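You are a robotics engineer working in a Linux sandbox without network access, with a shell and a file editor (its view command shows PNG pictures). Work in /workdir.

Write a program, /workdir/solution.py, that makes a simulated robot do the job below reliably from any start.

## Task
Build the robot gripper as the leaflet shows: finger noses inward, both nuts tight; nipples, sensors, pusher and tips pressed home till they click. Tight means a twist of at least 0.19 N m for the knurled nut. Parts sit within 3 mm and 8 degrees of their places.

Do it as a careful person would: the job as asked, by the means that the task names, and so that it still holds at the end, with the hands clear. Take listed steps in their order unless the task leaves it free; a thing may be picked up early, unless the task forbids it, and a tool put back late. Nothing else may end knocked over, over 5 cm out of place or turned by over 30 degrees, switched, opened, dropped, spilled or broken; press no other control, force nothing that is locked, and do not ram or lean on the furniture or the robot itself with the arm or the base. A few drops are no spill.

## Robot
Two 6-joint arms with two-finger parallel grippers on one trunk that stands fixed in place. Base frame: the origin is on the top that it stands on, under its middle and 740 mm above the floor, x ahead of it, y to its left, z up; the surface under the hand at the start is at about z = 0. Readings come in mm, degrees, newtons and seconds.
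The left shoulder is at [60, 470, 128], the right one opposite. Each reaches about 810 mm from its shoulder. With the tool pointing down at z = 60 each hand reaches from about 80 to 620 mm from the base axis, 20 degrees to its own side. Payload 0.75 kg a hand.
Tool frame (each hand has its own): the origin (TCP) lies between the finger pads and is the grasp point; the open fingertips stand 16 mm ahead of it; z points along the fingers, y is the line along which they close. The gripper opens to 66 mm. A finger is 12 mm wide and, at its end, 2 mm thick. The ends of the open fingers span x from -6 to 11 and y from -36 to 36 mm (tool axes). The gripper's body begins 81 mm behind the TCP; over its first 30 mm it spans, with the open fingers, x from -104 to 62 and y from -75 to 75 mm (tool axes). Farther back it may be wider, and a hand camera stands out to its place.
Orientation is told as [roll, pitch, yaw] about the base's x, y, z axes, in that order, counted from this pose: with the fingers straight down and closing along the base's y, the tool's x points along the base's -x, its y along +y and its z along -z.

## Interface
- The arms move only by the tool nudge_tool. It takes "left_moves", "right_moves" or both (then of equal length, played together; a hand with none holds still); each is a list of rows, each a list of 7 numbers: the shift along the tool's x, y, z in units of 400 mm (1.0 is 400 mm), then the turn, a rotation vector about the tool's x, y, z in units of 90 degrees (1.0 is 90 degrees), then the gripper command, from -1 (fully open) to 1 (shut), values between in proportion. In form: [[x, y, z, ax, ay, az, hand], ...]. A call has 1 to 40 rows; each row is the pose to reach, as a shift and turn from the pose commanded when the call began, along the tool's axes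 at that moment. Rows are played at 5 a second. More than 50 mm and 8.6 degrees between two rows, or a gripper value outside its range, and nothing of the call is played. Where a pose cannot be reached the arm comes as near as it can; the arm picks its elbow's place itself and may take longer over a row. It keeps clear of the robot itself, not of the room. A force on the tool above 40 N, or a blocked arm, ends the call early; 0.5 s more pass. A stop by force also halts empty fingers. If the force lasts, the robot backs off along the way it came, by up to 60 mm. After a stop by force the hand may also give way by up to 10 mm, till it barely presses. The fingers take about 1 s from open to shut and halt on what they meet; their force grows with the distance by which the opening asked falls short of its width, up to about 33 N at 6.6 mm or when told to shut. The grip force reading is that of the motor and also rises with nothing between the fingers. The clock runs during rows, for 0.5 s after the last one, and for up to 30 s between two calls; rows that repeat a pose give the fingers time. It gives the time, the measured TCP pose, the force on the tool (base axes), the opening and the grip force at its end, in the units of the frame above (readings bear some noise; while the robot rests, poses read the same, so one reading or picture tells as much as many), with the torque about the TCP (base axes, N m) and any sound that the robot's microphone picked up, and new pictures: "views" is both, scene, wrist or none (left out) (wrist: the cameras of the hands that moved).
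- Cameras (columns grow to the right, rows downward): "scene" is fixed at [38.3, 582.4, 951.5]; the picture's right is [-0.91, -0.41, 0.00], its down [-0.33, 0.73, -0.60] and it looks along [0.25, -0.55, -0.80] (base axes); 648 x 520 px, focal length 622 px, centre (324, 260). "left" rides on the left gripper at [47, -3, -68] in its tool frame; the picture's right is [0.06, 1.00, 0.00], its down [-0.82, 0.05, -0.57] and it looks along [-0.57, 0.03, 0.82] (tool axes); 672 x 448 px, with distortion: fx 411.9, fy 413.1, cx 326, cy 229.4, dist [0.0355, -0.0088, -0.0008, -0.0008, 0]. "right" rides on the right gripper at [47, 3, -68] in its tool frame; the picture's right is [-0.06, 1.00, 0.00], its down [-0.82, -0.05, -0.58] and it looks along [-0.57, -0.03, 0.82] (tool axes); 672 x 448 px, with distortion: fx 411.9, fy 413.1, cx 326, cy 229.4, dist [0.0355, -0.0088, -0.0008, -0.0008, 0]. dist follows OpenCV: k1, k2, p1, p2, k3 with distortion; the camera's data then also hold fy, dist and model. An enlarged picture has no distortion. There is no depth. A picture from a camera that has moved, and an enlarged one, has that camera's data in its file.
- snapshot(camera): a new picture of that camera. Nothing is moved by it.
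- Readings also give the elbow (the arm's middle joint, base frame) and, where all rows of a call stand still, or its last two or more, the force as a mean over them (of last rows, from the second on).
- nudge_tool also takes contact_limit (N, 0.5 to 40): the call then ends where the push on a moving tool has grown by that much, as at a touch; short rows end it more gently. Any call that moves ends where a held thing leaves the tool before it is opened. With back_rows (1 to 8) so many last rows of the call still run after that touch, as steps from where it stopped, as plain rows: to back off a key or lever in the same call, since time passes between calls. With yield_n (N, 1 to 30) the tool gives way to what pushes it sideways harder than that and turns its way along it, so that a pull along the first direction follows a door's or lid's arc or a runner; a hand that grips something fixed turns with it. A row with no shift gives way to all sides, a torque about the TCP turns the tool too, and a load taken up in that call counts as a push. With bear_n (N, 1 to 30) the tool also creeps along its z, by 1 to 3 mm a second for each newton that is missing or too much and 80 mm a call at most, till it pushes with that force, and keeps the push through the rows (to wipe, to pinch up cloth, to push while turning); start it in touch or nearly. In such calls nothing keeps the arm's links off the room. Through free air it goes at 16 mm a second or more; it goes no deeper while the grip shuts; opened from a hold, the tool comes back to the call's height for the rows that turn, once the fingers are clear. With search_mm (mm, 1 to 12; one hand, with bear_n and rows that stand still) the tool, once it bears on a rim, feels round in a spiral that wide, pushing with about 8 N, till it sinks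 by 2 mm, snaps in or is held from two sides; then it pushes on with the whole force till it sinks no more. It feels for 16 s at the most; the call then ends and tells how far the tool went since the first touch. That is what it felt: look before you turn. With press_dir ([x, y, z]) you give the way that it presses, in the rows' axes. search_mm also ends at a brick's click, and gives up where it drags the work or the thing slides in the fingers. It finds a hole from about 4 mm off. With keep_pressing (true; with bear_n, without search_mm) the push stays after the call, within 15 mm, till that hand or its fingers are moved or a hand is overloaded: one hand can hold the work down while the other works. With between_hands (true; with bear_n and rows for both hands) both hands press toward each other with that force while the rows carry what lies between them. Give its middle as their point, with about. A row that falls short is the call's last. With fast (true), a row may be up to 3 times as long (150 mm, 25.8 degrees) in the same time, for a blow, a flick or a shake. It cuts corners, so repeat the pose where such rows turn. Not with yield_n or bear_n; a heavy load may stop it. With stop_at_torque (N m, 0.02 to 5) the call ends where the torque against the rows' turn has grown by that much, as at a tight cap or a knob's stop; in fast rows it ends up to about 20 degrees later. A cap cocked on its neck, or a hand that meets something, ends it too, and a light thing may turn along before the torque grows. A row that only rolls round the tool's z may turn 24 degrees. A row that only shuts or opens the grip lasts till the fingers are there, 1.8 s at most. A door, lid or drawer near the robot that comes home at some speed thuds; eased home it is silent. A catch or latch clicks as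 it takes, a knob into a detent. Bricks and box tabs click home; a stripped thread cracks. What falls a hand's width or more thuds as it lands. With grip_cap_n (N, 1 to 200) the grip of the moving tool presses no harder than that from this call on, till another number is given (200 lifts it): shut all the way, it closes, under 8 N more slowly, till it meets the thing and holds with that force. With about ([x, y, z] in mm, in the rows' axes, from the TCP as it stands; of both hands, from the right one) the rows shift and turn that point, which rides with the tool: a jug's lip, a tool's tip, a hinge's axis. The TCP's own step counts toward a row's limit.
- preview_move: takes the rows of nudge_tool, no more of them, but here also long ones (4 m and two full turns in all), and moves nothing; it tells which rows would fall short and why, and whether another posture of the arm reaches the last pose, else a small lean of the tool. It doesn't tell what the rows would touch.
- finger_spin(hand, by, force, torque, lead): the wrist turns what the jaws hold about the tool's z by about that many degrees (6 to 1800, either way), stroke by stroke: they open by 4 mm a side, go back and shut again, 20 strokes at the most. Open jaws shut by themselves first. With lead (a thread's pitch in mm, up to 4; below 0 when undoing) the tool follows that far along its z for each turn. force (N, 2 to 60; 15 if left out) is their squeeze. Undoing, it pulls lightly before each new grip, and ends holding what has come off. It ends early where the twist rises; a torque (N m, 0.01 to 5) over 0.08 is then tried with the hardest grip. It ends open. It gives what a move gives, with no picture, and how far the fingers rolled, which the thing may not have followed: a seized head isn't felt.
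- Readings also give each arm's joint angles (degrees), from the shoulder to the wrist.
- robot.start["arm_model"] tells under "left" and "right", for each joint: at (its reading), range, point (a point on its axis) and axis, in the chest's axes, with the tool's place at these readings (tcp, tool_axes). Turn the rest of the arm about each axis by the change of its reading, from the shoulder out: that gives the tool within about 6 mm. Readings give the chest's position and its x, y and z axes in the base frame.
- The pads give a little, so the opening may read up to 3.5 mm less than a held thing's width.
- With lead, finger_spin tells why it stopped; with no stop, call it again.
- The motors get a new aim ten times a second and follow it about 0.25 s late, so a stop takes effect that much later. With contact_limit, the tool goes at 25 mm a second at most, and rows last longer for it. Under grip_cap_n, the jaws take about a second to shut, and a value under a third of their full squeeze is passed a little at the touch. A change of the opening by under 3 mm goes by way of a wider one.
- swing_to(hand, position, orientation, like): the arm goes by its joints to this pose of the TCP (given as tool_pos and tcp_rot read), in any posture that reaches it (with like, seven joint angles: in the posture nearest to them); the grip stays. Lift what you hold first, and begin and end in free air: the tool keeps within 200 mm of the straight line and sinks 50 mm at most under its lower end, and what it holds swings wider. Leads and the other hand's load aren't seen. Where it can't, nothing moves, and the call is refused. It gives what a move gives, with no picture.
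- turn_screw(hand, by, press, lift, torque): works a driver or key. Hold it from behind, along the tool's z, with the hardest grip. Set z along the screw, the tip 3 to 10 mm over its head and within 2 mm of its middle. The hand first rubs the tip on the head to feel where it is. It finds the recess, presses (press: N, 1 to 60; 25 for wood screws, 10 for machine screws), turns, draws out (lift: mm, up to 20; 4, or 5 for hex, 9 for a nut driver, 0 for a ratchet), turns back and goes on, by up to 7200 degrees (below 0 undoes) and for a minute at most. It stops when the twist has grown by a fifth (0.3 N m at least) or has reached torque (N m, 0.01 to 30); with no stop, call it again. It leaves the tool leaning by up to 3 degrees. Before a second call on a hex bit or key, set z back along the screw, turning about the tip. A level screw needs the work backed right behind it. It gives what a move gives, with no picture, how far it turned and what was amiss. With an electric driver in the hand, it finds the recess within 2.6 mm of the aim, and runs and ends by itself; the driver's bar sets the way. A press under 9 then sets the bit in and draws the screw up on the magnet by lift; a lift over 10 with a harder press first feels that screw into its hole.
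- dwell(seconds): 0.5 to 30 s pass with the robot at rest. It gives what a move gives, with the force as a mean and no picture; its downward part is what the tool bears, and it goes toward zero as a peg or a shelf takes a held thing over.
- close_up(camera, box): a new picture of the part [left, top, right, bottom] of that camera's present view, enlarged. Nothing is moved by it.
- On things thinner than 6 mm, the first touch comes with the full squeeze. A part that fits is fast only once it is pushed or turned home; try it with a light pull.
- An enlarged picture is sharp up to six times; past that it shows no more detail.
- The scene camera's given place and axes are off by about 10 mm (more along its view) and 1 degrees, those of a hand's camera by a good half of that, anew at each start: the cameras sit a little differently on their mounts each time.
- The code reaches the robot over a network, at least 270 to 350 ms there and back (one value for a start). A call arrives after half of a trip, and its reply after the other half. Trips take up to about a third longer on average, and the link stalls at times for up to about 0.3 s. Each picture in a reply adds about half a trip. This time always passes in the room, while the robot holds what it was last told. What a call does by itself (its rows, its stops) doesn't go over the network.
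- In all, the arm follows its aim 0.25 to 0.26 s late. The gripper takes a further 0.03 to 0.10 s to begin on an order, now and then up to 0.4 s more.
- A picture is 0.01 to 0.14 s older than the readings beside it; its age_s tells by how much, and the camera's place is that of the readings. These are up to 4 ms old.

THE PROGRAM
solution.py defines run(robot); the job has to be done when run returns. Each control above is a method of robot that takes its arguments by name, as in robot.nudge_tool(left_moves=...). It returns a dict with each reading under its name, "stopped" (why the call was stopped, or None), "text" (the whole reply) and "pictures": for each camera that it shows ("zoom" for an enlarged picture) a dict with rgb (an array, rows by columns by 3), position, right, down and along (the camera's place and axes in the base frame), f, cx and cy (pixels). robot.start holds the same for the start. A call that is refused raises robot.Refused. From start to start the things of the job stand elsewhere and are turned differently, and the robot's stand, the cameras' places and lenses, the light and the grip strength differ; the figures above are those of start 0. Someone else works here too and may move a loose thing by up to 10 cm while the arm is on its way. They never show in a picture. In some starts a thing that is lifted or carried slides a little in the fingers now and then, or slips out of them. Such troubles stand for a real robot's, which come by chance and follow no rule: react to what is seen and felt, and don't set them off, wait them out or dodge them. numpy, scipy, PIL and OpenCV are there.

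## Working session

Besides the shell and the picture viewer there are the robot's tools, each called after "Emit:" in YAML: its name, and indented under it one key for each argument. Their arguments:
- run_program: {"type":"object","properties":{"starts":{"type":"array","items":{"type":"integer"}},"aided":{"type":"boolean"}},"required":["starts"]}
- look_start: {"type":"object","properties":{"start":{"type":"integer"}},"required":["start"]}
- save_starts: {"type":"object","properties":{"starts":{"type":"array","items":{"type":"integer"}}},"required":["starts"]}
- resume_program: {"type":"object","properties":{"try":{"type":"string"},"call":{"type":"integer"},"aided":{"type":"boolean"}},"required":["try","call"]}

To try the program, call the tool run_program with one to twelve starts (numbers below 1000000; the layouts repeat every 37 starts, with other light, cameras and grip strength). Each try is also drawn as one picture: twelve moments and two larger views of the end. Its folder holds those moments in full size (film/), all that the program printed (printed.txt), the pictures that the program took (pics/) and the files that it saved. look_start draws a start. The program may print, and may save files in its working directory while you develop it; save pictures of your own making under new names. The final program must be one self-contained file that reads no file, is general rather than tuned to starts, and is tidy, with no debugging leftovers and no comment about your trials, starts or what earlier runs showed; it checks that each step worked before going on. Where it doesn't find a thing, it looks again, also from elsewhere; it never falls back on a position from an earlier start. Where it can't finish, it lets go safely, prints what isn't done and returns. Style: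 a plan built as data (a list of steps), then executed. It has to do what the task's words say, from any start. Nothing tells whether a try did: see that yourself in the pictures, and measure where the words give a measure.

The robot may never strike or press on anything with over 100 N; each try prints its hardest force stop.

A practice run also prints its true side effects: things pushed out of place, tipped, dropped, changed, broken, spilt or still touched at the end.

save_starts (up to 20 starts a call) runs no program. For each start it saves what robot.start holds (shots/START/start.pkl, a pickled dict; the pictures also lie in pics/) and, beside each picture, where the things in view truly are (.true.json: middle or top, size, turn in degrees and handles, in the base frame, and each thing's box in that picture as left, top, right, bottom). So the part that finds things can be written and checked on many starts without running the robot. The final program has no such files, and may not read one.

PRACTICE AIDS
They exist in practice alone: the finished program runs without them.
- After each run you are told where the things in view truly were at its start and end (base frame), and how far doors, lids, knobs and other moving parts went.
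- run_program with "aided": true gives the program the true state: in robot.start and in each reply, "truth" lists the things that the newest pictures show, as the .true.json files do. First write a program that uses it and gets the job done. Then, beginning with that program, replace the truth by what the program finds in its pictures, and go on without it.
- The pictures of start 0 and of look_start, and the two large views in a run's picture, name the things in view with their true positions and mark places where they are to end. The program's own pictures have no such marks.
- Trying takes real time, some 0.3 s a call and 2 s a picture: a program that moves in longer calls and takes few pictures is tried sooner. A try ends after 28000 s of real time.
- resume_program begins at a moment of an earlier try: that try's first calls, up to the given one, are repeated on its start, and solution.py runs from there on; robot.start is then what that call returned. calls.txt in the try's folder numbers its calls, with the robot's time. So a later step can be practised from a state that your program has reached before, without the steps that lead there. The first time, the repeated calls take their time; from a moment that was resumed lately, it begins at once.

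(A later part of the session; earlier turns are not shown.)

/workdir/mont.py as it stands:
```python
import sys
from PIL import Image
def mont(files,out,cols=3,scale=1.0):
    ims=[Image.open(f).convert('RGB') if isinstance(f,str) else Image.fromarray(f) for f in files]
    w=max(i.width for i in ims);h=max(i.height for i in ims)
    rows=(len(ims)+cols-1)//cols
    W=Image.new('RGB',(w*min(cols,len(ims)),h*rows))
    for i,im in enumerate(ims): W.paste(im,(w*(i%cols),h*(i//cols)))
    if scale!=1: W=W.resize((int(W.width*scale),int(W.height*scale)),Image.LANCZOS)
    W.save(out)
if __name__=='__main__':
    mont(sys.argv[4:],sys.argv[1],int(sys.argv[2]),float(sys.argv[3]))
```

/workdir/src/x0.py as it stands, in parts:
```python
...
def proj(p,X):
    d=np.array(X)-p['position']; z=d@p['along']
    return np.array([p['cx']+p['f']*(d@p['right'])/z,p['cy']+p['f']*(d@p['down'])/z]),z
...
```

View /tmp/a.png

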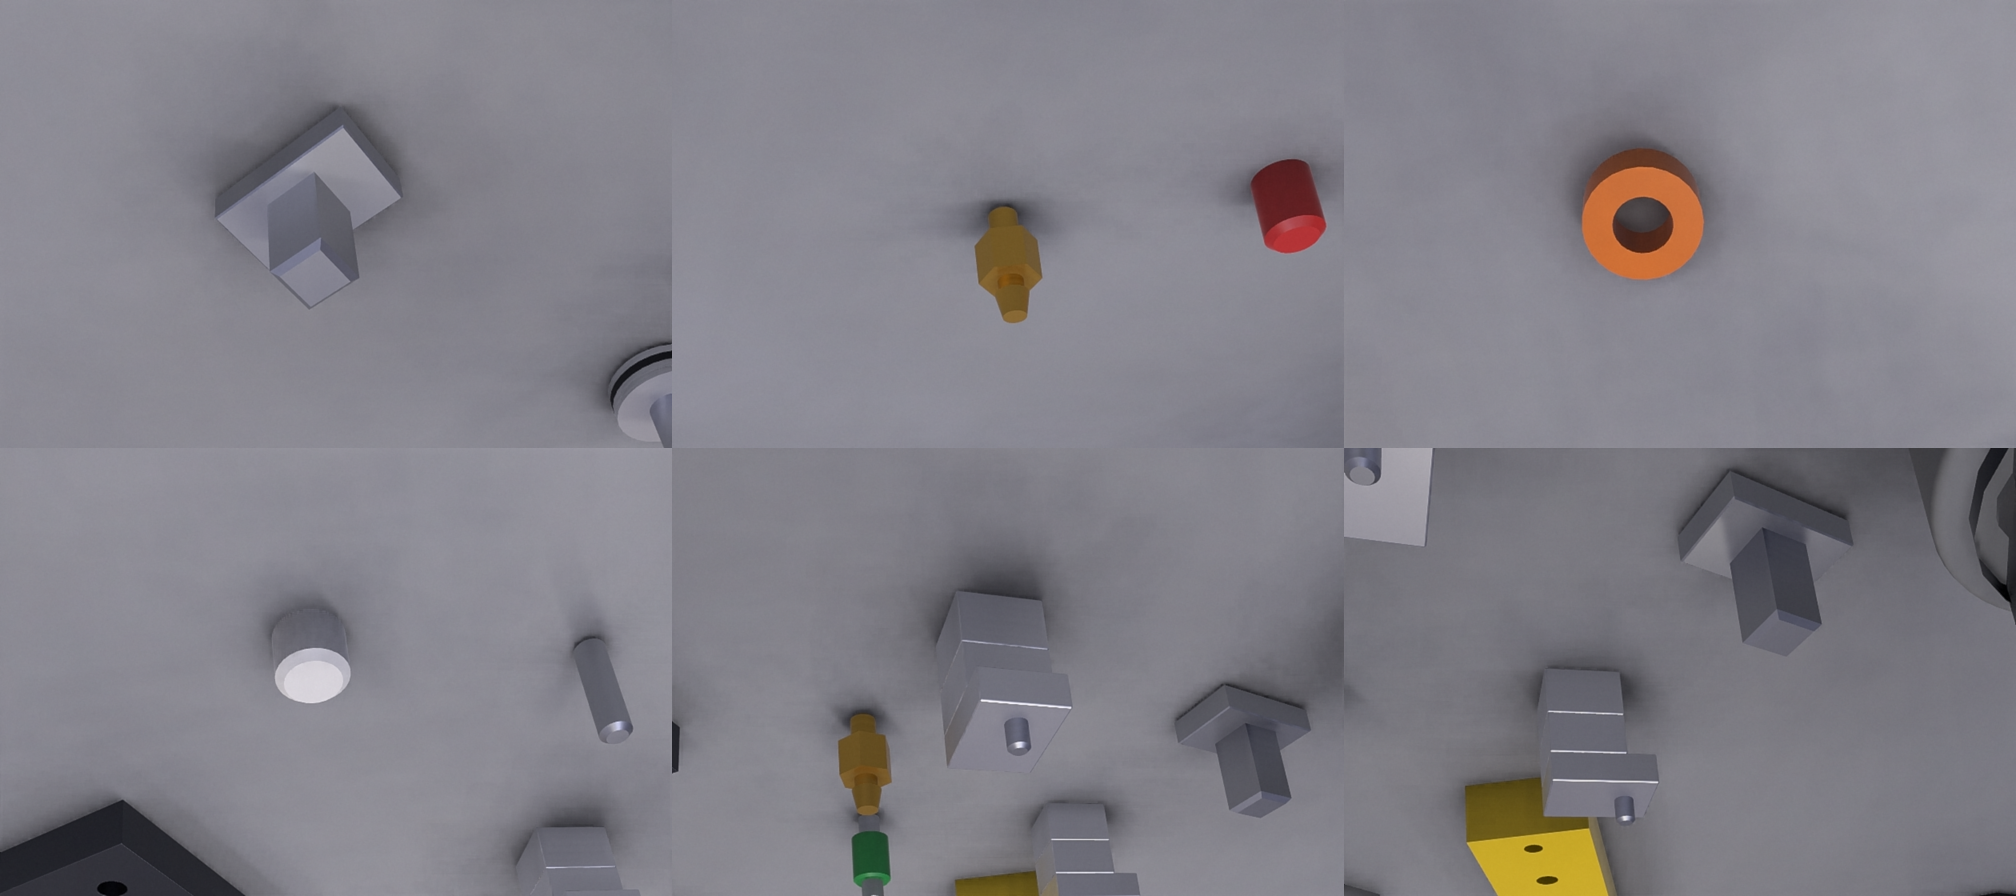

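View /tmp/b.png

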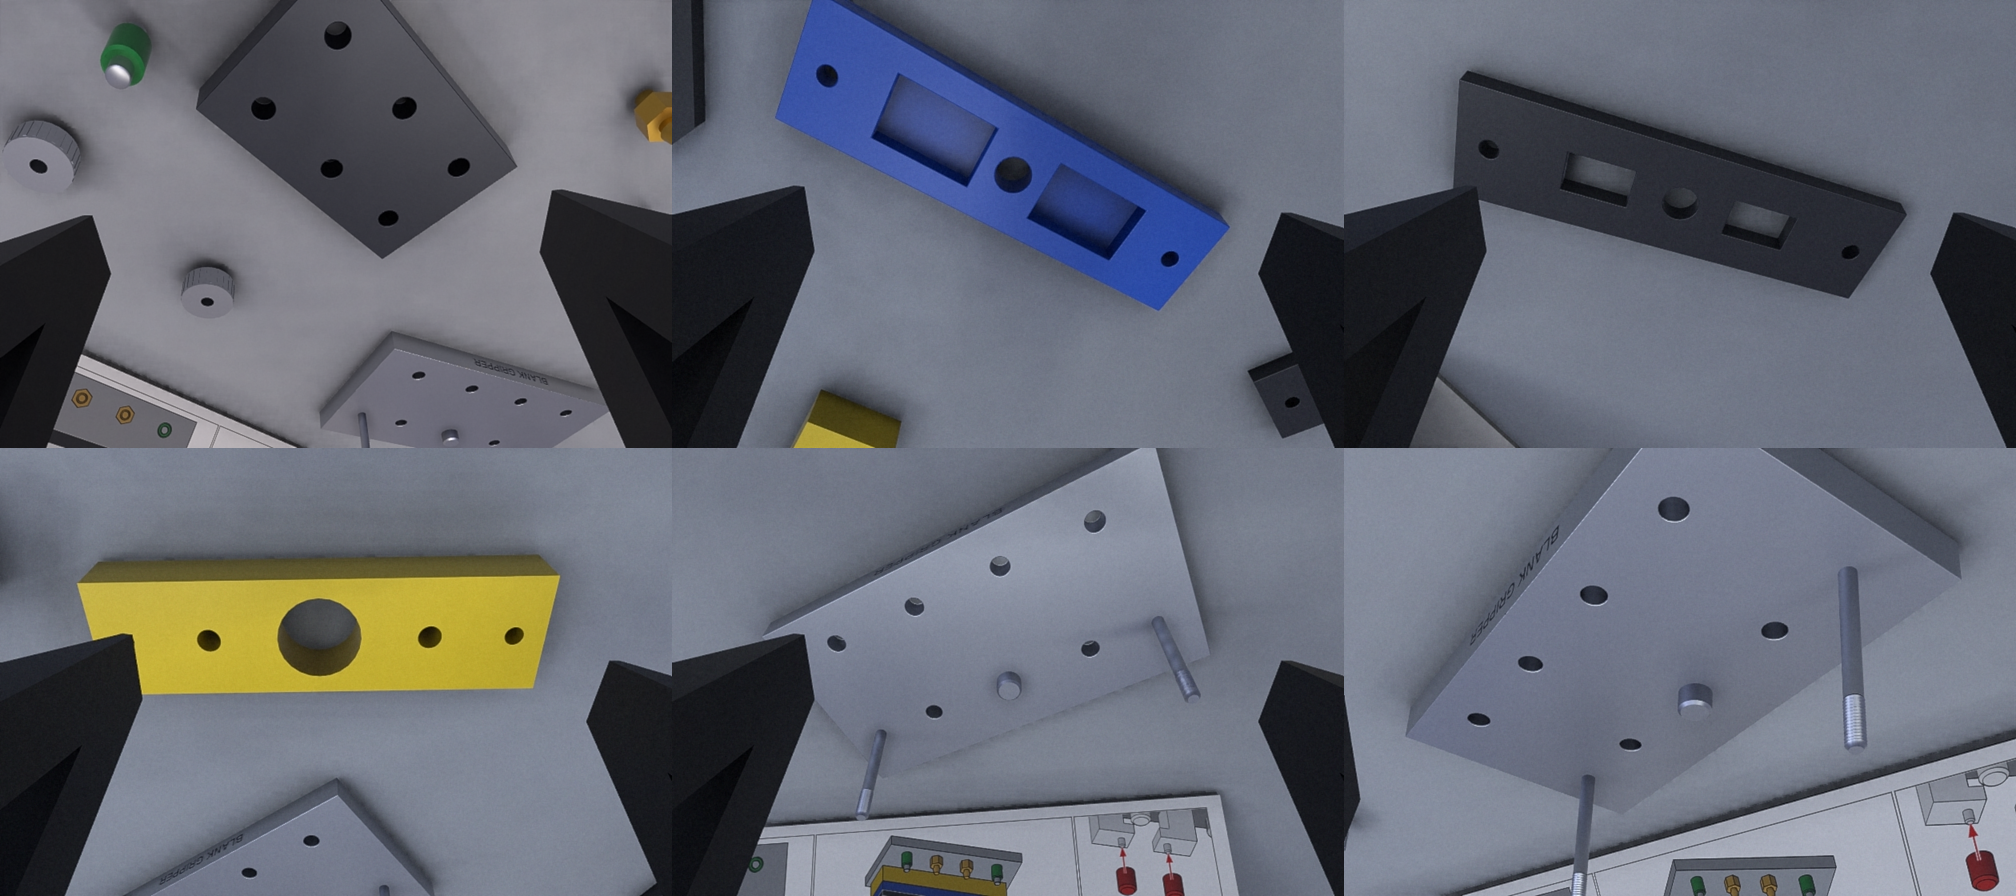

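```bash
cd /workdir; cat runs/005*/pics/{005_right,006_zoom,034_zoom}.json; echo; head -12 runs/005*/calls.txt
cat > src/a_geom.py <<'E'
"""Builds the robot gripper of the leaflet with two soft arms and their hand cameras.

Lengths are in mm and angles in degrees; poses are 4 x 4 matrices.
"""
import itertools
from dataclasses import dataclass, field

import cv2
import numpy as np
from scipy.spatial import ConvexHull
from scipy.spatial.transform import Rotation

# ---------------------------------------------------------------- geometry

UP = np.array([0.0, 0.0, 1.0])
RAD = np.pi / 180


def turn(vector):
    """Rotation matrix of a rotation vector."""
    return cv2.Rodrigues(np.asarray(vector, float) * RAD)[0]


def turn_vector(matrix):
    return Rotation.from_matrix(matrix[:3, :3]).as_rotvec(degrees=True)


def pose(position=(0, 0, 0), rotation=None):
    result = np.eye(4)
    result[:3, 3] = position
    if rotation is not None:
        result[:3, :3] = rotation
    return result


def flat_pose(x, y, z=0.0, yaw=0.0):
    return pose((x, y, z), turn((0, 0, yaw)))


def inverse(frame):
    return pose(-frame[:3, :3].T @ frame[:3, 3], frame[:3, :3].T)


def apply(frame, points):
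    return np.asarray(points, float) @ frame[:3, :3].T + frame[:3, 3]


def shifted(frame, shift):
    return pose(frame[:3, 3] + shift, frame[:3, :3])


def nudged(frame, twist):
    """The frame after a shift and a turn along its own axes."""
    return frame @ pose(twist[:3], turn(twist[3:]))


def twist_between(first, second):
    step = inverse(first) @ second
    return np.r_[step[:3, 3], turn_vector(step)]


def yaw_of(frame):
    return np.degrees(np.arctan2(frame[1, 0] - frame[0, 1], frame[0, 0] + frame[1, 1]))


def lean_of(frame):
    return np.degrees(np.arccos(np.clip(frame[2, 2], -1, 1)))


def wrap(angle, period=360.0):
    return (angle + period / 2) % period - period / 2


def length(vectors):
    return np.linalg.norm(vectors, axis=-1)


def unit(vectors):
    return vectors / np.maximum(length(vectors), 1e-9)[..., None]


def turn_onto(first, second):
    """The smallest rotation that takes one direction to another."""
    axis = np.cross(first, second)
    if length(axis) < 1e-9:
        axis = np.cross(first, (0.6, 0.8, 0.01))
    return turn(unit(axis) * np.degrees(np.arccos(np.clip(np.dot(first, second), -1, 1))))


# ---------------------------------------------------------------- shapes

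def polygon(radius, corners, x=0.0, y=0.0):
    angles = np.arange(corners) * 2 * np.pi / corners
    return np.c_[x + radius * np.cos(angles), y + radius * np.sin(angles)]


def rectangle(size_x, size_y, x=0.0, y=0.0):
    return np.array([(1, 1), (-1, 1), (-1, -1), (1, -1)]) * (size_x / 2, size_y / 2) + (x, y)


def at_height(outline, z):
    return np.c_[outline, np.full(len(outline), float(z))]


class Shape:
    """Convex solids, and the edges of them that a camera can see."""

    FACES = 14

    def __init__(self):
        self.solids, self.lines, self.circles, self.cones = [], [], [], []
        self.planes = np.zeros((0, self.FACES, 4))
        self.corners = np.zeros((0, 3))
        self._creases = {}

    def solid(self, corners):
        planes = np.unique(ConvexHull(corners).equations.round(4), axis=0)
        self.planes = np.r_[self.planes, np.resize(planes, (1, self.FACES, 4))]
        self.solids.append(corners)
        self.corners = np.r_[self.corners, corners]
        self.middle = (self.corners.min(0) + self.corners.max(0)) / 2
        self.radius = length(self.corners - self.middle).max()
        return self

    def loop(self, outline, z):
        corners = at_height(outline, z)
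        self.lines += zip(corners, np.roll(corners, 1, 0))
        return self

    def prism(self, outline, low, high, top=None):
        top = outline if top is None else top
        self.lines += zip(at_height(outline, low), at_height(top, high))
        if top is outline:
            self.loop(outline, low)
        return self.loop(top, high).solid(np.r_[at_height(outline, low), at_height(top, high)])

    def lathe(self, profile, x=0.0, y=0.0):
        """A turned body, from its (radius, height) pairs."""
        self.circles += [(x, y, z, r) for r, z in profile]
        for (r0, z0), (r1, z1) in zip(profile, profile[1:]):
            if z1 > z0:
                self.cones.append((x, y, r0, z0, r1, z1))
                self.solid(np.r_[at_height(polygon(r0, 12, x, y), z0),
                                 at_height(polygon(r1, 12, x, y), z1)])
        return self

    def holes(self, radius, z, places):
        self.circles += [(x, y, z, radius) for x, y in places]
        return self

    def hides(self, points, eye, grow=-0.12):
        """Which of the points this shape hides from the eye (both in its own frame)."""
        hidden = np.zeros(len(points), bool)
        rays = unit(points - eye)
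        near = length(np.cross(rays, self.middle - eye)) < self.radius + abs(grow) + 1
        if near.any():
            normals = self.planes[..., :3].reshape(-1, 3).astype(np.float32)
            offsets = (self.planes[..., 3].ravel() - grow).astype(np.float32)
            shape = (-1,) + self.planes.shape[:2]
            start = (points[near].astype(np.float32) @ normals.T + offsets).reshape(shape)
            slope = (normals @ eye.astype(np.float32) + offsets).reshape(shape) - start
            crossing = -start / np.where(abs(slope) < 1e-6, np.float32(1e-6), slope)
            inward = slope <= -1e-6
            enter = np.where(inward, crossing, 0).max(2).clip(0)
            leave = np.where(inward, 1, crossing).min(2).clip(None, 1)
            hidden[near] = (enter < leave).any(1)
        return hidden

    @staticmethod
    def _along(lines, spacing):
        rows = [np.zeros((0, 6))]
        for start, end in lines:
            count = int(round(length(end - start) / spacing))
            if count:
                share = (np.arange(count)[:, None] + 0.5) / count
                rows.append(np.c_[start + share * (end - start),
                                  np.tile(unit(end - start), (count, 1))])
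        return np.concatenate(rows)

    def creases(self, spacing):
        if spacing not in self._creases:
            rows = [self._along(self.lines, spacing)]
            for x, y, z, radius in self.circles:
                ring = polygon(1, max(6, int(2 * np.pi * radius / spacing)))
                rows.append(np.c_[at_height(ring * radius + (x, y), z),
                                  at_height(ring[:, ::-1] * (-1, 1), 0)])
            self._creases[spacing] = np.concatenate(rows)
        return self._creases[spacing]

    def edges(self, eye, spacing):
        """Points on the edges and outlines that show from the eye, and their directions."""
        spacing = 2 ** (round(2 * np.log2(spacing)) / 2)
        outlines = []
        for x, y, r0, z0, r1, z1 in self.cones:
            reach = np.hypot(eye[0] - x, eye[1] - y)
            radius = r0 + (r1 - r0) * (eye[2] - z0) / (z1 - z0)
            if abs(radius) < reach:
                for side in (-1, 1):
                    angle = np.arctan2(eye[1] - y, eye[0] - x) + side * np.arccos(radius / reach)
                    c, s = np.cos(angle), np.sin(angle)
                    outlines.append((np.array([x + r0 * c, y + r0 * s, z0]),
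                                     np.array([x + r1 * c, y + r1 * s, z1])))
        rows = np.r_[self.creases(spacing), self._along(outlines, spacing)]
        rows = rows[~self.hides(rows[:, :3], eye)]
        return rows[:, :3], rows[:, 3:]

E
cat > src/c_view.py <<'E'

# ---------------------------------------------------------------- pictures

class Picture:
    """One picture with its lens; all points are in the camera's frame."""

    def __init__(self, data):
        self.focal = np.array([data["f"], data.get("fy", data["f"])], float)
        self.centre = np.array([data["cx"], data["cy"]], float) - 0.5
        self.dist = np.array(data.get("dist", np.zeros(5)), float)
        self.rgb = np.asarray(data["rgb"])
        self.size = np.array(self.rgb.shape[1::-1])
        self.smooth = cv2.GaussianBlur(self.rgb.astype(np.float32), (0, 0), 0.7)
        steps = length(self.smooth[::3, 2:] - self.smooth[::3, :-2]) / 2
        self.grain = float(np.median(steps)) + 0.35
        self.blocked = np.zeros(self.rgb.shape[:2], bool)

    def _bend(self, flat):
        k1, k2, p1, p2 = self.dist[:4]
        x, y = flat[..., 0], flat[..., 1]
        r2 = np.minimum(x * x + y * y, 1.5)
        radial = k1 * r2 + k2 * r2 * r2
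        return np.stack([x * radial + 2 * p1 * x * y + p2 * (r2 + 2 * x * x),
                         y * radial + 2 * p2 * x * y + p1 * (r2 + 2 * y * y)], -1)

    def project(self, points):
        flat = points[..., :2] / np.maximum(points[..., 2:], 1.0)
        return (flat + self._bend(flat.clip(-1.2, 1.2))) * self.focal + self.centre

    def rays(self, pixels):
        bent = (np.asarray(pixels, float) - self.centre) / self.focal
        flat = bent - self._bend(bent - self._bend(bent))
        return np.concatenate([flat, np.ones(flat.shape[:-1] + (1,))], -1)

    def shows(self, pixels, margin=3):
        inside = ((pixels >= margin) & (pixels <= self.size - 1 - margin)).all(-1)
        cells = np.clip(pixels.round().astype(int), 0, self.size - 1)
        return inside & ~self.blocked[cells[..., 1], cells[..., 0]]

    def sample(self, pixels, image=None):
        pixels = pixels.astype(np.float32)
        return cv2.remap(self.smooth if image is None else image, pixels[..., 0], pixels[..., 1],
                         cv2.INTER_LINEAR, borderMode=cv2.BORDER_REPLICATE)

    def outline(self, shape, frame, others=(), gap=4.0):
        """The shape's visible edge points (own frame), their pixels and their normals there."""
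        distance = max(length(apply(frame, shape.middle)), 60)
        points, ways = shape.edges(inverse(frame)[:3, 3], gap * distance / self.focal[0])
        seen = apply(frame, points)
        pixels = self.project(seen)
        along = self.project(seen + 0.1 * ways @ frame[:3, :3].T) - pixels
        keep = self.shows(pixels) & (seen[:, 2] > 15)
        keep &= length(along) > 0.02 * self.focal[0] / np.maximum(seen[:, 2], 15)
        for other, other_frame in others:
            if keep.any():
                back = inverse(other_frame)
                keep[keep] = ~other.hides(apply(back, seen[keep]), back[:3, 3])
        return points[keep], pixels[keep], unit(along[keep])[:, ::-1] * (1, -1)

    def find_edges(self, pixels, normals, reach):
        """For each pixel: how far along its normal the likeliest edge lies, and how clear it is."""
        if not len(pixels):
            return np.zeros(0), np.zeros(0)
        steps = np.arange(-np.ceil(reach) - 2, np.ceil(reach) + 2.1, 0.5)
        line = pixels[:, None] + steps[:, None] * normals[:, None]
        aside = normals[:, None, ::-1] * (1.3, -1.3)
        profile = (self.sample(line - aside) + self.sample(line) + self.sample(line + aside)) / 3
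        slope = length(profile[:, 4:] - profile[:, :-4] + profile[:, 3:-1] - profile[:, 1:-3]) / 3
        before, middle, after, steps = slope[:, :-2], slope[:, 1:-1], slope[:, 2:], steps[3:-3]
        clear = np.maximum(middle / self.grain - 1.0, 0)
        clear = np.where((middle >= before) & (middle > after), clear / (clear + 2.0), 0)
        best = (clear * np.exp(-(steps / reach) ** 2)).argmax(1)
        pick = np.arange(len(pixels)), best
        bend = np.minimum(before[pick] - 2 * middle[pick] + after[pick], -1e-6)
        fine = np.clip(0.25 * (before[pick] - after[pick]) / bend, -0.3, 0.3)
        return steps[best] + fine, clear[pick]

    def match(self, shape, frame, reach, others=(), gap=4.0):
        points, pixels, normals = self.outline(shape, frame, others, gap)
        offsets, clear = self.find_edges(pixels, normals, reach)
        return Match(self, points, pixels + offsets[:, None] * normals, normals, clear)

    def fit(self, shape, frame, slack, reaches=(6, 4, 2.5, 1.5), others=(), anchor=None, gap=4.0):
        """Lays the shape on the picture's edges; slack: how far each of six ways may give."""
        anchor = frame if anchor is None else anchor
        hold = np.diag(1 / np.asarray(slack, float) ** 2)
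        for reach in reaches:
            match = self.match(shape, frame, reach, others, gap)
            if len(match.points) < 6:
                break
            for _ in range(3):
                stiffness, pull = match.equations(frame, reach)
                frame = nudged(frame, np.linalg.solve(
                    stiffness + hold, pull - hold @ twist_between(anchor, frame)))
        return frame, self.match(shape, frame, 1.5, others, gap)


@dataclass
class Match:
    """Edge points of a shape, each paired with an edge of the picture."""
    picture: Picture
    points: np.ndarray
    found: np.ndarray
    normals: np.ndarray
    clear: np.ndarray

    def errors(self, frame):
        pixels = self.picture.project(apply(frame, self.points))
        return ((self.found - pixels) * self.normals).sum(1)

    def equations(self, frame, reach):
        """Normal equations for a twist of the shape along its own axes."""
        seen = apply(frame, self.points)
        across = self.normals * self.picture.focal / seen[:, 2:]
        push = np.c_[across, -(across * seen[:, :2]).sum(1) / seen[:, 2]] @ frame[:3, :3]
        slopes = np.c_[push, np.cross(self.points, push) * RAD]
        errors = self.errors(frame)
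        spread = 0.2 + 0.25 * reach
        weights = self.clear / (1 + (errors / spread) ** 2) ** 1.5 / (1.5 * spread) ** 2
        return slopes.T @ (slopes * weights[:, None]), slopes.T @ (weights * errors)

    def quality(self, frame):
        """The share of the expected edges that the picture bears out."""
        if len(self.points) < 6:
            return 0.0
        near = np.exp(-0.5 * (self.errors(frame) / 0.9) ** 2)
        return float(np.mean(np.minimum(self.clear / 0.35, 1) * near))

E
cat > dev.py <<'E'
import json,glob,pickle,os,sys
from PIL import Image
for f in sorted(glob.glob('/workdir/src/[a-w]_*.py')): exec(compile(open(f).read(),f,'exec'))
from mont import mont
np.set_printoptions(precision=2,suppress=True,linewidth=170)
def load(png):
    png=glob.glob(png)[0]
    d=json.load(open(png[:-4]+'.json')); d['rgb']=np.array(Image.open(png).convert('RGB'))
    return d
def campose(d):
    M=np.array([d['right'],d['down'],d['along']]).T
    u,s,v=np.linalg.svd(M)
    return pose(d['position'],u@v)
def truth(png):
    return json.load(open(glob.glob(png)[0][:-4]+'.true.json'))['things']
def draw(pic,items,scale=1,crop=False,size=None):
    im=cv2.resize(pic.rgb,None,fx=scale,fy=scale,interpolation=cv2.INTER_CUBIC).copy(); allp=[]
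    for it in items:
        sh,T=it[:2]
        m=pic.match(sh,T,1.5,[o[:2] for o in items if o is not it])
        px=pic.project(apply(T,m.points)); e=m.errors(T); allp+=list(px)
        for p,ee,c in zip(px,e,m.clear):
            col=(0,255,0) if abs(ee)<0.8 and c>0.2 else (255,0,0)
            cv2.circle(im,tuple((((p+.5)*scale-.5)*16).astype(int)),12,col,-1,cv2.LINE_AA,4)
        if len(it)>2 and len(px): cv2.putText(im,it[2],tuple((px.min(0)*scale).astype(int)),0,0.4,(255,255,0),1)
    if crop and allp:
        a=np.array(allp)*scale; lo=np.maximum(a.min(0)-20,0).astype(int); hi=(a.max(0)+20).astype(int)
        im=im[lo[1]:hi[1],lo[0]:hi[0]]
    if size:
        k=size/max(im.shape[:2]); im=cv2.resize(im,None,fx=k,fy=k,interpolation=cv2.INTER_AREA)
    return im
E
```

```text
{"position": [163.7, -413.7, 205.6], "right": [-0.283, 0.9591, 0.0096], "down": [0.6517, 0.1849, 0.7356], "along": [0.7037, 0.2145, -0.6774], "f": 411.9, "cx": 326.0, "cy": 229.4, "fy": 413.1, "dist": [0.0355, -0.0088, -0.0008, -0.0008, 0], "model": "radial", "age_s": 0.014}{"position": [163.7, -413.7, 205.5], "right": [-0.2829, 0.9591, 0.0096], "down": [0.6518, 0.1849, 0.7355], "along": [0.7036, 0.2144, -0.6775], "f": 926.7, "cx": 313.5, "cy": 444.9, "age_s": 0.026}{"position": [230.0, -213.5, 221.7], "right": [-0.7858, 0.6184, 0.0119], "down": [0.4305, 0.5329, 0.7285], "along": [0.4442, 0.5776, -0.6849], "f": 560.3, "cx": 322.2, "cy": 307.6, "age_s": 0.017}
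1 2.0 s swing_to
2 4.3 s swing_to
3 6.2 s dwell
4 6.6 s snapshot
5 7.1 s close_up
6 9.0 s swing_to
7 10.9 s dwell
8 11.5 s snapshot
9 12.1 s close_up
10 14.1 s swing_to
11 15.9 s dwell
12 16.3 s snapshot
```

```bash
cd /workdir; cat > shapefit.py <<'E'
from dev import *
from scipy.optimize import least_squares
from scipy.spatial import cKDTree
def flange(sx=74,sy=23,hy=-32,h1=20,h2=60,hr=4.5,dx=42,dr=4.5,sr=3,br=5,bh=20,th=12):
    s=Shape().prism(rectangle(184,100),0,th).holes(hr,th,[(x,hy) for x in(-h2,-h1,h1,h2)]).holes(dr,th,[(-dx,sy),(dx,sy)])
    for x in(-sx,sx): s.lathe([(sr,th),(sr,73),(sr-1,74)],x,sy)
    return s.lathe([(br,th),(br,bh-1),(br-1,bh)],0,sy)
def housing(sx=74,sr=4,dx=42,dr=4.5,br=16):
    return Shape().prism(rectangle(172,46),0,24).holes(sr,24,[(-sx,0),(sx,0)]).holes(dr,24,[(-dx,0),(dx,0)]).holes(br,24,[(0,0)])
def guide(sx=74,sr=4,cr=7,px=33,pl=40,pw=26):
    return Shape().prism(rectangle(172,46),0,14).holes(sr,14,[(-sx,0),(sx,0)]).holes(cr,14,[(0,0)]).loop(rectangle(pl,pw,px),14).loop(rectangle(pl,pw,-px),14)
def cover(sx=74,sr=4,cr=7,px=33,pl=26,pw=18,th=9):
    return Shape().prism(rectangle(172,46),0,th).holes(sr,th,[(-sx,0),(sx,0)]).holes(cr,th,[(0,0)]).loop(rectangle(pl,pw,px),th).loop(rectangle(pl,pw,-px),th)
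def holder(L=114,W=80,hx=36,hy=20,hr=4.7,th=15):
    return Shape().prism(rectangle(L,W),0,th).holes(hr,th,[(x,y) for x in(-hx,0,hx) for y in(-hy,hy)])
def slide(th=7.5,a=14,b=14,ch=1.5,cz=34.5,L=38,W=24,H=36):
    return Shape().prism(rectangle(L,W),0,th).prism(rectangle(a,b),th,cz).prism(rectangle(a,b),cz,H,rectangle(a-2*ch,b-2*ch))
def finger(bl=24,z1=16,z2=31,z3=40,px=9,pr=3,L=33):
    return Shape().prism(rectangle(bl,24,-L/2+bl/2),0,z2).loop(rectangle(bl,24,-L/2+bl/2),z1).prism(rectangle(L,24),z2,z3).lathe([(pr,z3),(pr,47),(pr-1,48)],px,0)
def pin(r=4,c=1.4,ch=1.5,b=1.): return Shape().lathe([(r-b,0),(r,b),(r,30-ch),(r-c,30)])
def ring(ri=6,ro=13): return Shape().lathe([(ro,0),(ro,10)]).holes(ri,10,[(0,0)])
def piston(r=15,h=10,rr=5.5,rh=40,sr=3,c=1.2,o1=3.5,o2=6.5): return Shape().lathe([(r,0),(r,o1),(r,o2),(r,h),(rr,h),(rr,rh-c),(rr-c,rh),(sr,rh),(sr,47),(sr-1,48)])
def sensor(fr=4,z1=10,z2=28,c=1,tr=4): return Shape().lathe([(fr,0.8),(fr,z1),(7,z1),(7,z2-c),(7-c,z2),(tr,z2),(tr,35),(tr-1,36)])
def nipple(fr=4,z1=10,z2=20,R=8.66,nr=3.5,z3=25,br=4.5,tr=3): return Shape().lathe([(fr,0.8),(fr,z1)]).prism(polygon(R,6),z1,z2).lathe([(nr,z2),(nr,z3),(br,z3),(tr,33)])
def nut(cr=8,z1=6,R=13,hr=3): return Shape().lathe([(cr,0),(cr,z1),(R,z1),(R,18)]).holes(hr,18,[(0,0)])
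def pusher(R=9,H=15,c=2,ch=2): return Shape().lathe([(R,0),(R,H-ch),(R-c,H)])
def tip(R=8,H=20,c=2,ch=2): return Shape().lathe([(R,0),(R,H-ch),(R-c,H)])
def init(sh,png,px,yaws):
    d=load(png); pic=Picture(d); C=campose(d)
    dark=(cv2.GaussianBlur(pic.rgb,(0,0),1).max(2)<45).astype(np.uint8)
    n,lab=cv2.connectedComponents(cv2.erode(dark,np.ones((7,7))))
    for l in (lab[-1,0],lab[-1,-1],lab[-100,0],lab[-100,-1]):
        if l: pic.blocked|=cv2.dilate((lab==l).astype(np.uint8),np.ones((17,17)))>0
    ray=C[:3,:3]@pic.rays(px); X=C[:3,3]+ray*(sh.middle[2]-C[2,3])/ray[2]
    best=None
    for yaw in yaws:
      for k in (0.93,1,1.07):
        for dx,dy in[(0,0),(2,0),(-2,0),(0,2),(0,-2)]:
            T=inverse(C)@flat_pose(X[0]+dx,X[1]+dy,0,yaw); T[:3,3]+=(k-1)*apply(T,sh.middle)
            T,m=pic.fit(sh,T,[15,15,15,3,3,8],(16,10,6,4,2.5,1.5))
            q=m.quality(T)
            if best is None or q>best[0]: best=q,T
    return pic,best[1],C
def shapefit(fn,views,fixed=()):
    import inspect
    P={k:v.default for k,v in inspect.signature(fn).parameters.items()}
    names=[k for k in P if k not in fixed]; p0=np.array([P[k] for k in names],float); p=p0.copy()
    V=[list(init(fn(),*v)) for v in views]
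    for reach in(8,5,3,2):
        sh=fn(**dict(zip(names,p))); M=[pic.match(sh,T,reach,gap=3) for pic,T,C in V]
        def res(x):
            sh=fn(**dict(zip(names,p+x[:len(p)]))); out=[(p+x[:len(p)]-p0)/3]
            for i,((pic,T,C),m) in enumerate(zip(V,M)):
                T2=nudged(T,x[len(p)+6*i:][:6]); _,px,nr=pic.outline(sh,T2,gap=1.5)
                f=lambda n:np.c_[n[:,0]**2-n[:,1]**2,2*n[:,0]*n[:,1]]*4
                j=cKDTree(np.c_[px,f(nr)]).query(np.c_[m.found,f(m.normals)])[1]
                out+=[((m.found-px[j])*nr[j]).sum(1)*np.sqrt(m.clear),(C@T2)[:2,2]/RAD/3,x[len(p)+6*i:][:6]/30]
            return np.concatenate(out)
        x=np.zeros(len(p)+6*len(V))
        for it in range(3):
            r=res(x); J=np.array([np.clip((res(x+0.02*e)-r)/0.02,-30,30) for e in np.eye(len(x))]).T
            w=1/(1+(r/(0.2*reach))**2)
            x-=np.linalg.solve(J.T@(J*w[:,None])+1e-3*np.eye(len(x)),J.T@(w*r))
        for i,v in enumerate(V): v[1]=nudged(v[1],x[len(p)+6*i:][:6])
        p=p+x[:len(p)]
    sh=fn(**dict(zip(names,p)))
    print(fn.__name__,dict(zip(names,p.round(2).tolist())),[((C@T)[:3,3].round(0).tolist(),round(lean_of(C@T),1).item(),round(pic.match(sh,T,1.5).quality(T),2)) for pic,T,C in V],flush=True)
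    return [draw(pic,[(sh,T)],2,True,400) for pic,T,C in V[:1]]
if __name__=='__main__':
    z=lambda n:f'runs/005*/pics/{n:03d}_zoom.png'
    A=range(0,180,10);ims=[]
    ims+=shapefit(flange,[(z(55),(330,215),[-70,-73,-67]),(z(60),(320,215),[-70,-73,-67])])
    ims+=shapefit(housing,[(z(50),(320,175),[-104])])
    ims+=shapefit(guide,[(z(41),(340,168),[-13])])
    ims+=shapefit(cover,[(z(45),(335,198),[-132])])
    ims+=shapefit(holder,[(z(34),(365,128),[90,85,95])],['L'])
    ims+=shapefit(slide,[(z(6),(310,220),[-41]),(z(30),(430,110),[131]),(z(25),(578,305),[131])],['L'])
    ims+=shapefit(finger,[(z(25),(330,240),[-124]),(z(30),(248,300),[150])])
    ims+=shapefit(ring,[(z(15),(298,213),[0])],['ro'])
    ims+=shapefit(nipple,[(z(11),(336,262),range(0,60,10)),(z(25),(192,312),range(0,60,10))])
    ims+=shapefit(pusher,[(z(20),(311,207),[0])],['R'])
    ims+=shapefit(tip,[(z(11),(616,205),[0])],['R'])
    ims+=shapefit(pin,[(z(20),(603,241),[0])])
    F=sorted(glob.glob('runs/004*/pics/*zoom.png'))
    ims+=shapefit(pin,[(F[2],(418,220),[0])])
    ims+=shapefit(nut,[(F[6],(260,338),[0]),(F[10],(525,65),[0])])
    ims+=shapefit(sensor,[(F[6],(583,168),[0]),(z(34),(127,52),[0])])
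    mont(ims,'/tmp/a.png',5)
E
time python3 shapefit.py
```

```text
flange {'sx': 73.74, 'sy': 22.54, 'hy': -31.82, 'h1': 19.13, 'h2': 62.57, 'hr': 4.41, 'dx': 41.11, 'dr': 4.22, 'sr': 2.82, 'br': 4.98, 'bh': 21.57, 'th': 12.13} [([381.0, 134.0, 9.0], 4.0, 0.67), ([387.0, 134.0, 7.0], 1.6, 0.5)]
housing {'sx': 74.07, 'sr': 3.48, 'dx': 42.05, 'dr': 4.39, 'br': 15.87} [([216.0, 216.0, 14.0], 0.9, 0.99)]
guide {'sx': 74.11, 'sr': 3.66, 'cr': 7.1, 'px': 33.02, 'pl': 39.67, 'pw': 25.6} [([287.0, 451.0, 14.0], 1.1, 0.95)]
cover {'sx': 74.14, 'sr': 3.58, 'cr': 7.06, 'px': 33.09, 'pl': 26.0, 'pw': 16.2, 'th': 8.38} [([495.0, 429.0, 13.0], 0.9, 0.97)]
holder {'W': 75.39, 'hx': 38.82, 'hy': 19.45, 'hr': 4.65, 'th': 17.17} [([288.0, -107.0, -2.0], 2.7, 0.94)]
slide {'th': 7.9, 'a': 14.05, 'b': 14.06, 'ch': 1.5, 'cz': 33.62, 'W': 24.07, 'H': 35.06} [([282.0, -378.0, 6.0], 2.8, 0.84), ([90.0, 15.0, -10.0], 4.8, 0.43), ([78.0, 14.0, -10.0], 3.9, 0.9)]
finger {'bl': 23.94, 'z1': 15.43, 'z2': 30.4, 'z3': 39.87, 'px': 7.77, 'pr': 3.0, 'L': 32.66} [([147.0, -66.0, -4.0], 4.3, 0.85), ([154.0, 75.0, -4.0], 4.5, 0.87)]
ring {'ri': 6.48} [([184.0, -329.0, 8.0], 2.2, 0.92)]
nipple {'fr': 3.88, 'z1': 9.84, 'z2': 19.53, 'R': 8.55, 'nr': 3.51, 'z3': 26.1, 'br': 4.57, 'tr': 3.17} [([488.0, -353.0, 0.0], 4.1, 0.75), ([197.0, -30.0, -2.0], 4.2, 0.8)]
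pusher {'H': 14.83, 'c': 2.03, 'ch': 2.05} [([176.0, -192.0, 2.0], 3.6, 0.9)]
tip {'H': 20.32, 'c': 1.98, 'ch': 2.1} [([475.0, -277.0, -7.0], 4.2, 0.94)]
pin {'r': 4.07, 'c': 1.47, 'ch': 1.47, 'b': 0.24} [([114.0, -152.0, -5.0], 2.9, 0.95)]
pin {'r': 4.01, 'c': 1.42, 'ch': 1.45, 'b': 1.04} [([286.0, -264.0, 1.0], 2.9, 0.93)]
nut {'cr': 7.07, 'z1': 5.9, 'R': 13.01, 'hr': 3.26} [([371.0, -186.0, -3.0], 3.0, 0.9), ([380.0, -87.0, -8.0], 3.2, 0.91)]
sensor {'fr': 4.04, 'z1': 9.72, 'z2': 27.95, 'c': 1.04, 'tr': 4.02} [([308.0, -191.0, -4.0], 2.8, 0.9), ([332.0, -191.0, 6.0], 2.8, 0.74)]
real	0m47.893s
user	0m52.220s
sys	0m0.343s
```

View /tmp/a.png

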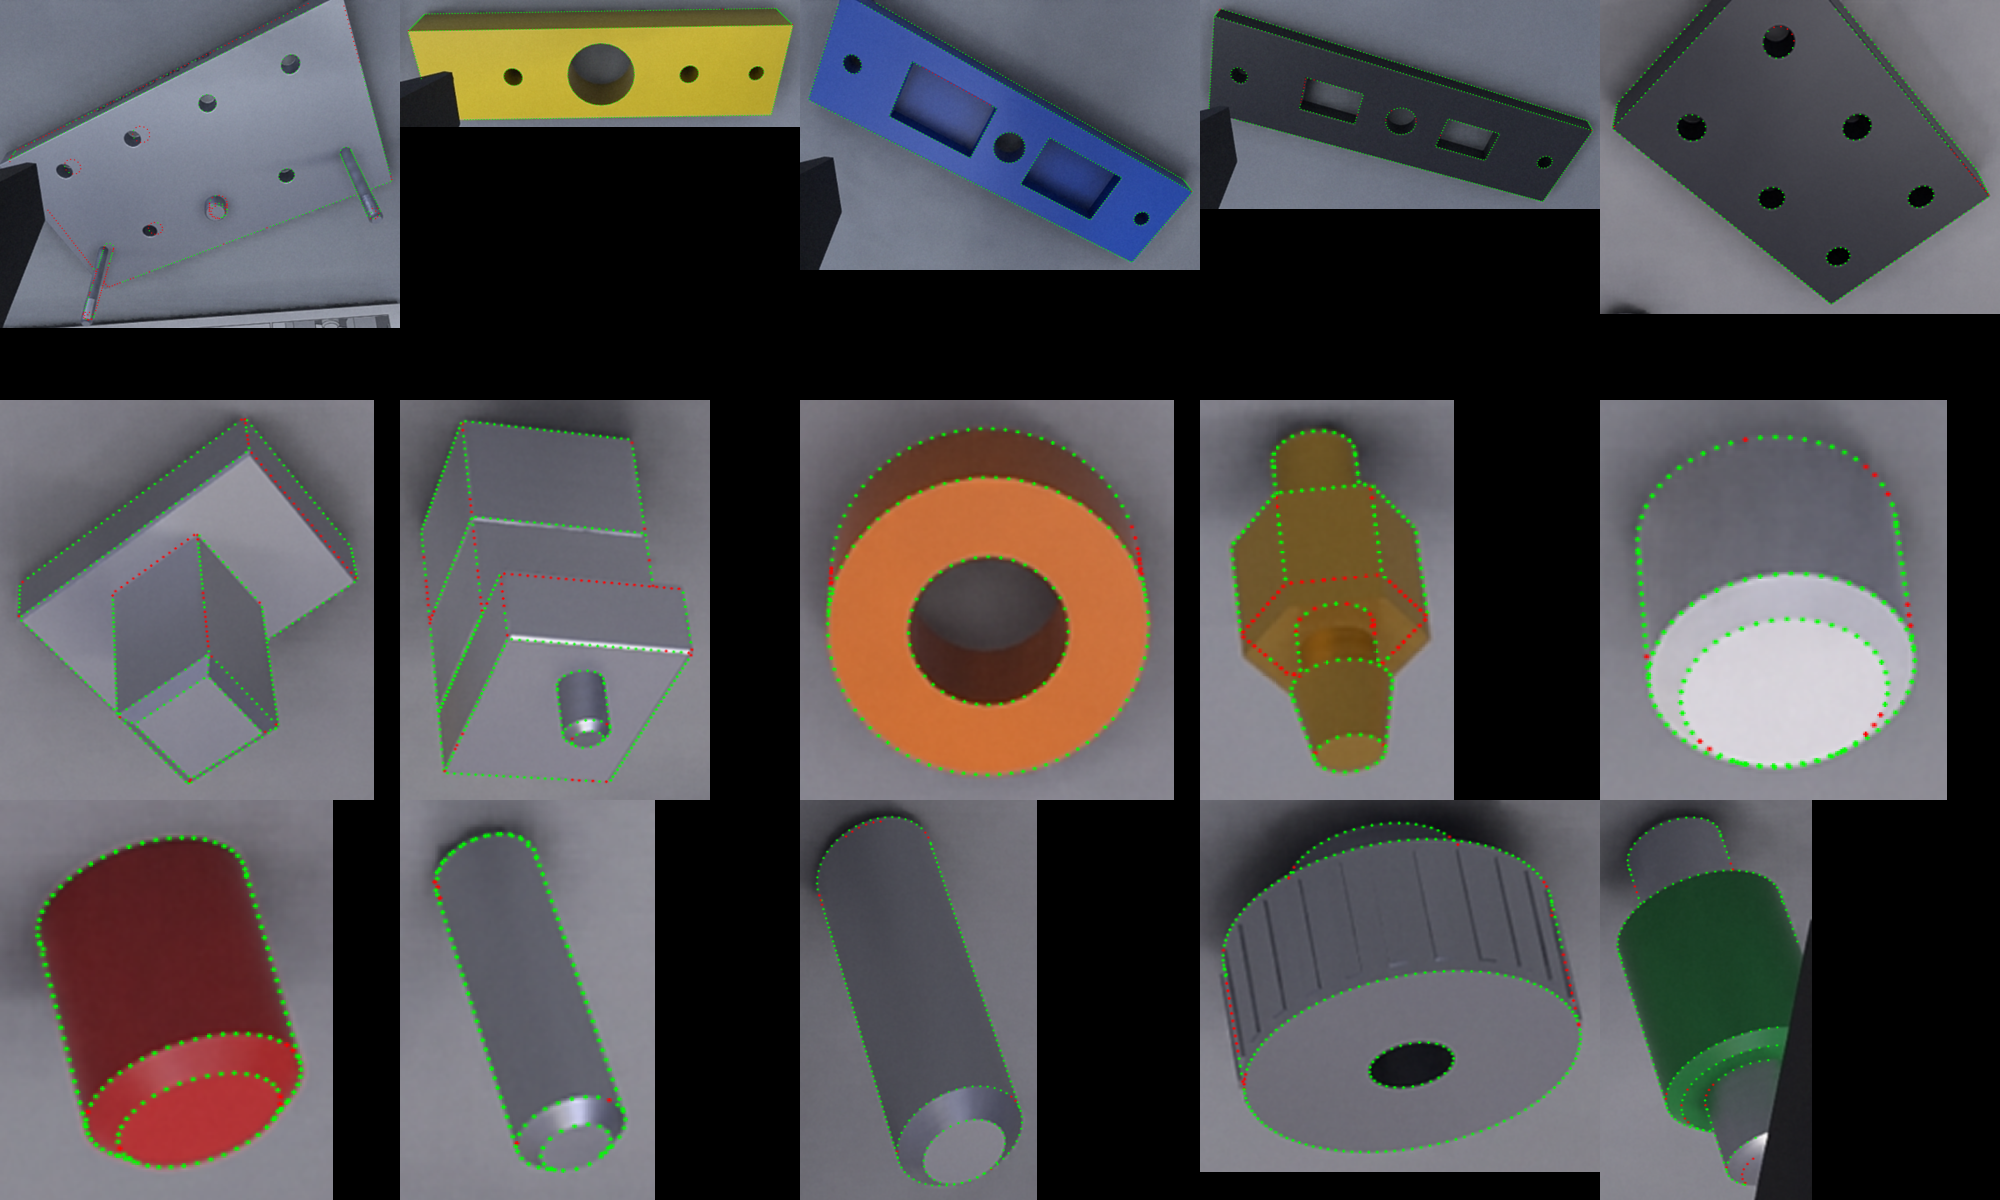

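```bash
cd /workdir; cat > sf2.py <<'E'
from shapefit import *
import functools
def P(fn,**k):
    f=functools.partial(fn,**k); f.__name__=fn.__name__; return f
z=lambda n:f'runs/005*/pics/{n:03d}_zoom.png'
ims=[]
ims+=shapefit(P(flange,h1=22,h2=66,sy=22,hy=-32,br=6,hr=4.3,dr=4.3),[(z(55),(330,215),[-70,-73,-67]),(z(60),(320,215),[-70,-73,-67])])
ims+=shapefit(P(flange,h1=22,h2=66,sy=22,hy=-32,br=6,hr=4.3,dr=4.3),[(z(60),(320,215),[-70,-73,-67])])
ims+=shapefit(P(finger,z2=32,z1=16,px=8),[(z(30),(248,300),[150]),(z(25),(330,240),[-124])])
ims+=shapefit(P(nipple,z2=22,z3=26),[(z(11),(336,262),range(0,60,10)),(z(25),(192,312),range(0,60,10))])
ims+=shapefit(P(slide,th=8),[(z(30),(428,118),[131,128,134]),(z(6),(310,220),[-41]),(z(25),(578,305),[131])],['L'])
ims+=shapefit(piston,[('runs/004*/pics/004_right.png',(375,122),[0])])
ims+=shapefit(P(holder,L=106,W=70,hx=36,hy=18,hr=4.3,th=16),[(z(34),(365,128),[90,85,95])],['th'])
mont(ims,'/tmp/a.png',4)
E
python3 sf2.py; cat runs/*/pics/*.true.json shots/*/pics/*.true.json | python3 -c "
import sys,re
print(set(re.findall(r'\"name\": \"([^\"]*)\", \"centre\": \[[^\]]*\], \"size\": (\[[^\]]*\])',sys.stdin.read())))"
```

```text
flange {'sx': 73.3, 'sy': 21.1, 'hy': -32.79, 'h1': 20.83, 'h2': 64.01, 'hr': 3.24, 'dx': 41.97, 'dr': 3.92, 'sr': 2.83, 'br': 5.89, 'bh': 19.84, 'th': 11.11} [([383.0, 135.0, 6.0], 6.1, 0.64), ([385.0, 134.0, 10.0], 1.7, 0.61)]
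flange {'sx': 73.54, 'sy': 20.36, 'hy': -34.5, 'h1': 21.62, 'h2': 63.24, 'hr': 3.79, 'dx': 41.91, 'dr': 4.01, 'sr': 2.71, 'br': 5.94, 'bh': 20.71, 'th': 11.81} [([384.0, 135.0, 10.0], 1.1, 0.64)]
finger {'bl': 23.92, 'z1': 15.44, 'z2': 30.41, 'z3': 39.86, 'px': 7.78, 'pr': 3.0, 'L': 32.62} [([154.0, 74.0, -4.0], 4.5, 0.87), ([147.0, -66.0, -4.0], 4.3, 0.85)]
nipple {'fr': 3.89, 'z1': 9.81, 'z2': 21.92, 'R': 8.57, 'nr': 3.53, 'z3': 26.08, 'br': 4.59, 'tr': 3.2} [([488.0, -353.0, -0.0], 4.2, 0.94), ([198.0, -29.0, -3.0], 4.3, 0.93)]
slide {'th': 8.57, 'a': 14.18, 'b': 14.22, 'ch': 1.54, 'cz': 34.25, 'W': 23.89, 'H': 35.75} [([90.0, 19.0, -6.0], 4.3, 0.87), ([283.0, -378.0, 5.0], 2.8, 0.8), ([78.0, 18.0, -13.0], 4.1, 0.88)]
{('gripper flange', '[184.0, 100.0, 74.0]'), ('black cover plate', '[172.0, 46.0, 9.0]'), ('piston', '[31.0, 31.0, 48.0]'), ('brass hose nipple', '[17.0, 17.0, 33.0]'), ('blue guide plate', '[172.0, 46.0, 14.0]'), ('gripper finger', '[33.0, 24.0, 48.0]'), ('green sensor', '[14.0, 14.0, 36.0]'), ('jaw slide', '[38.0, 24.0, 36.0]'), ('yellow housing', '[172.0, 46.0, 24.0]'), ('knurled nut', '[26.0, 26.0, 18.0]'), ('orange cushion ring', '[26.0, 26.0, 10.0]'), ('dowel pin', '[8.0, 8.0, 30.0]')}Traceback (most recent call last):
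  File "/workdir/sf2.py", line 12, in <module>
    ims+=shapefit(piston,[('runs/004*/pics/004_right.png',(375,122),[0])])
         ~~~~~~~~^^^^^^^^^^^^^^^^^^^^^^^^^^^^^^^^^^^^^^^^^^^^^^^^^^^^^^^^^
  File "/workdir/shapefit.py", line 48, in shapefit
    V=[list(init(fn(),*v)) for v in views]
            ~~~~^^^^^^^^^
  File "/workdir/shapefit.py", line 29, in init
    d=load(png); pic=Picture(d); C=campose(d)
  File "/workdir/dev.py", line 7, in load
    png=glob.glob(png)[0]
        ~~~~~~~~~~~~~~^^^
IndexError: list index out of range
cat: 'runs/*/pics/*.true.json': No such file or directory
```

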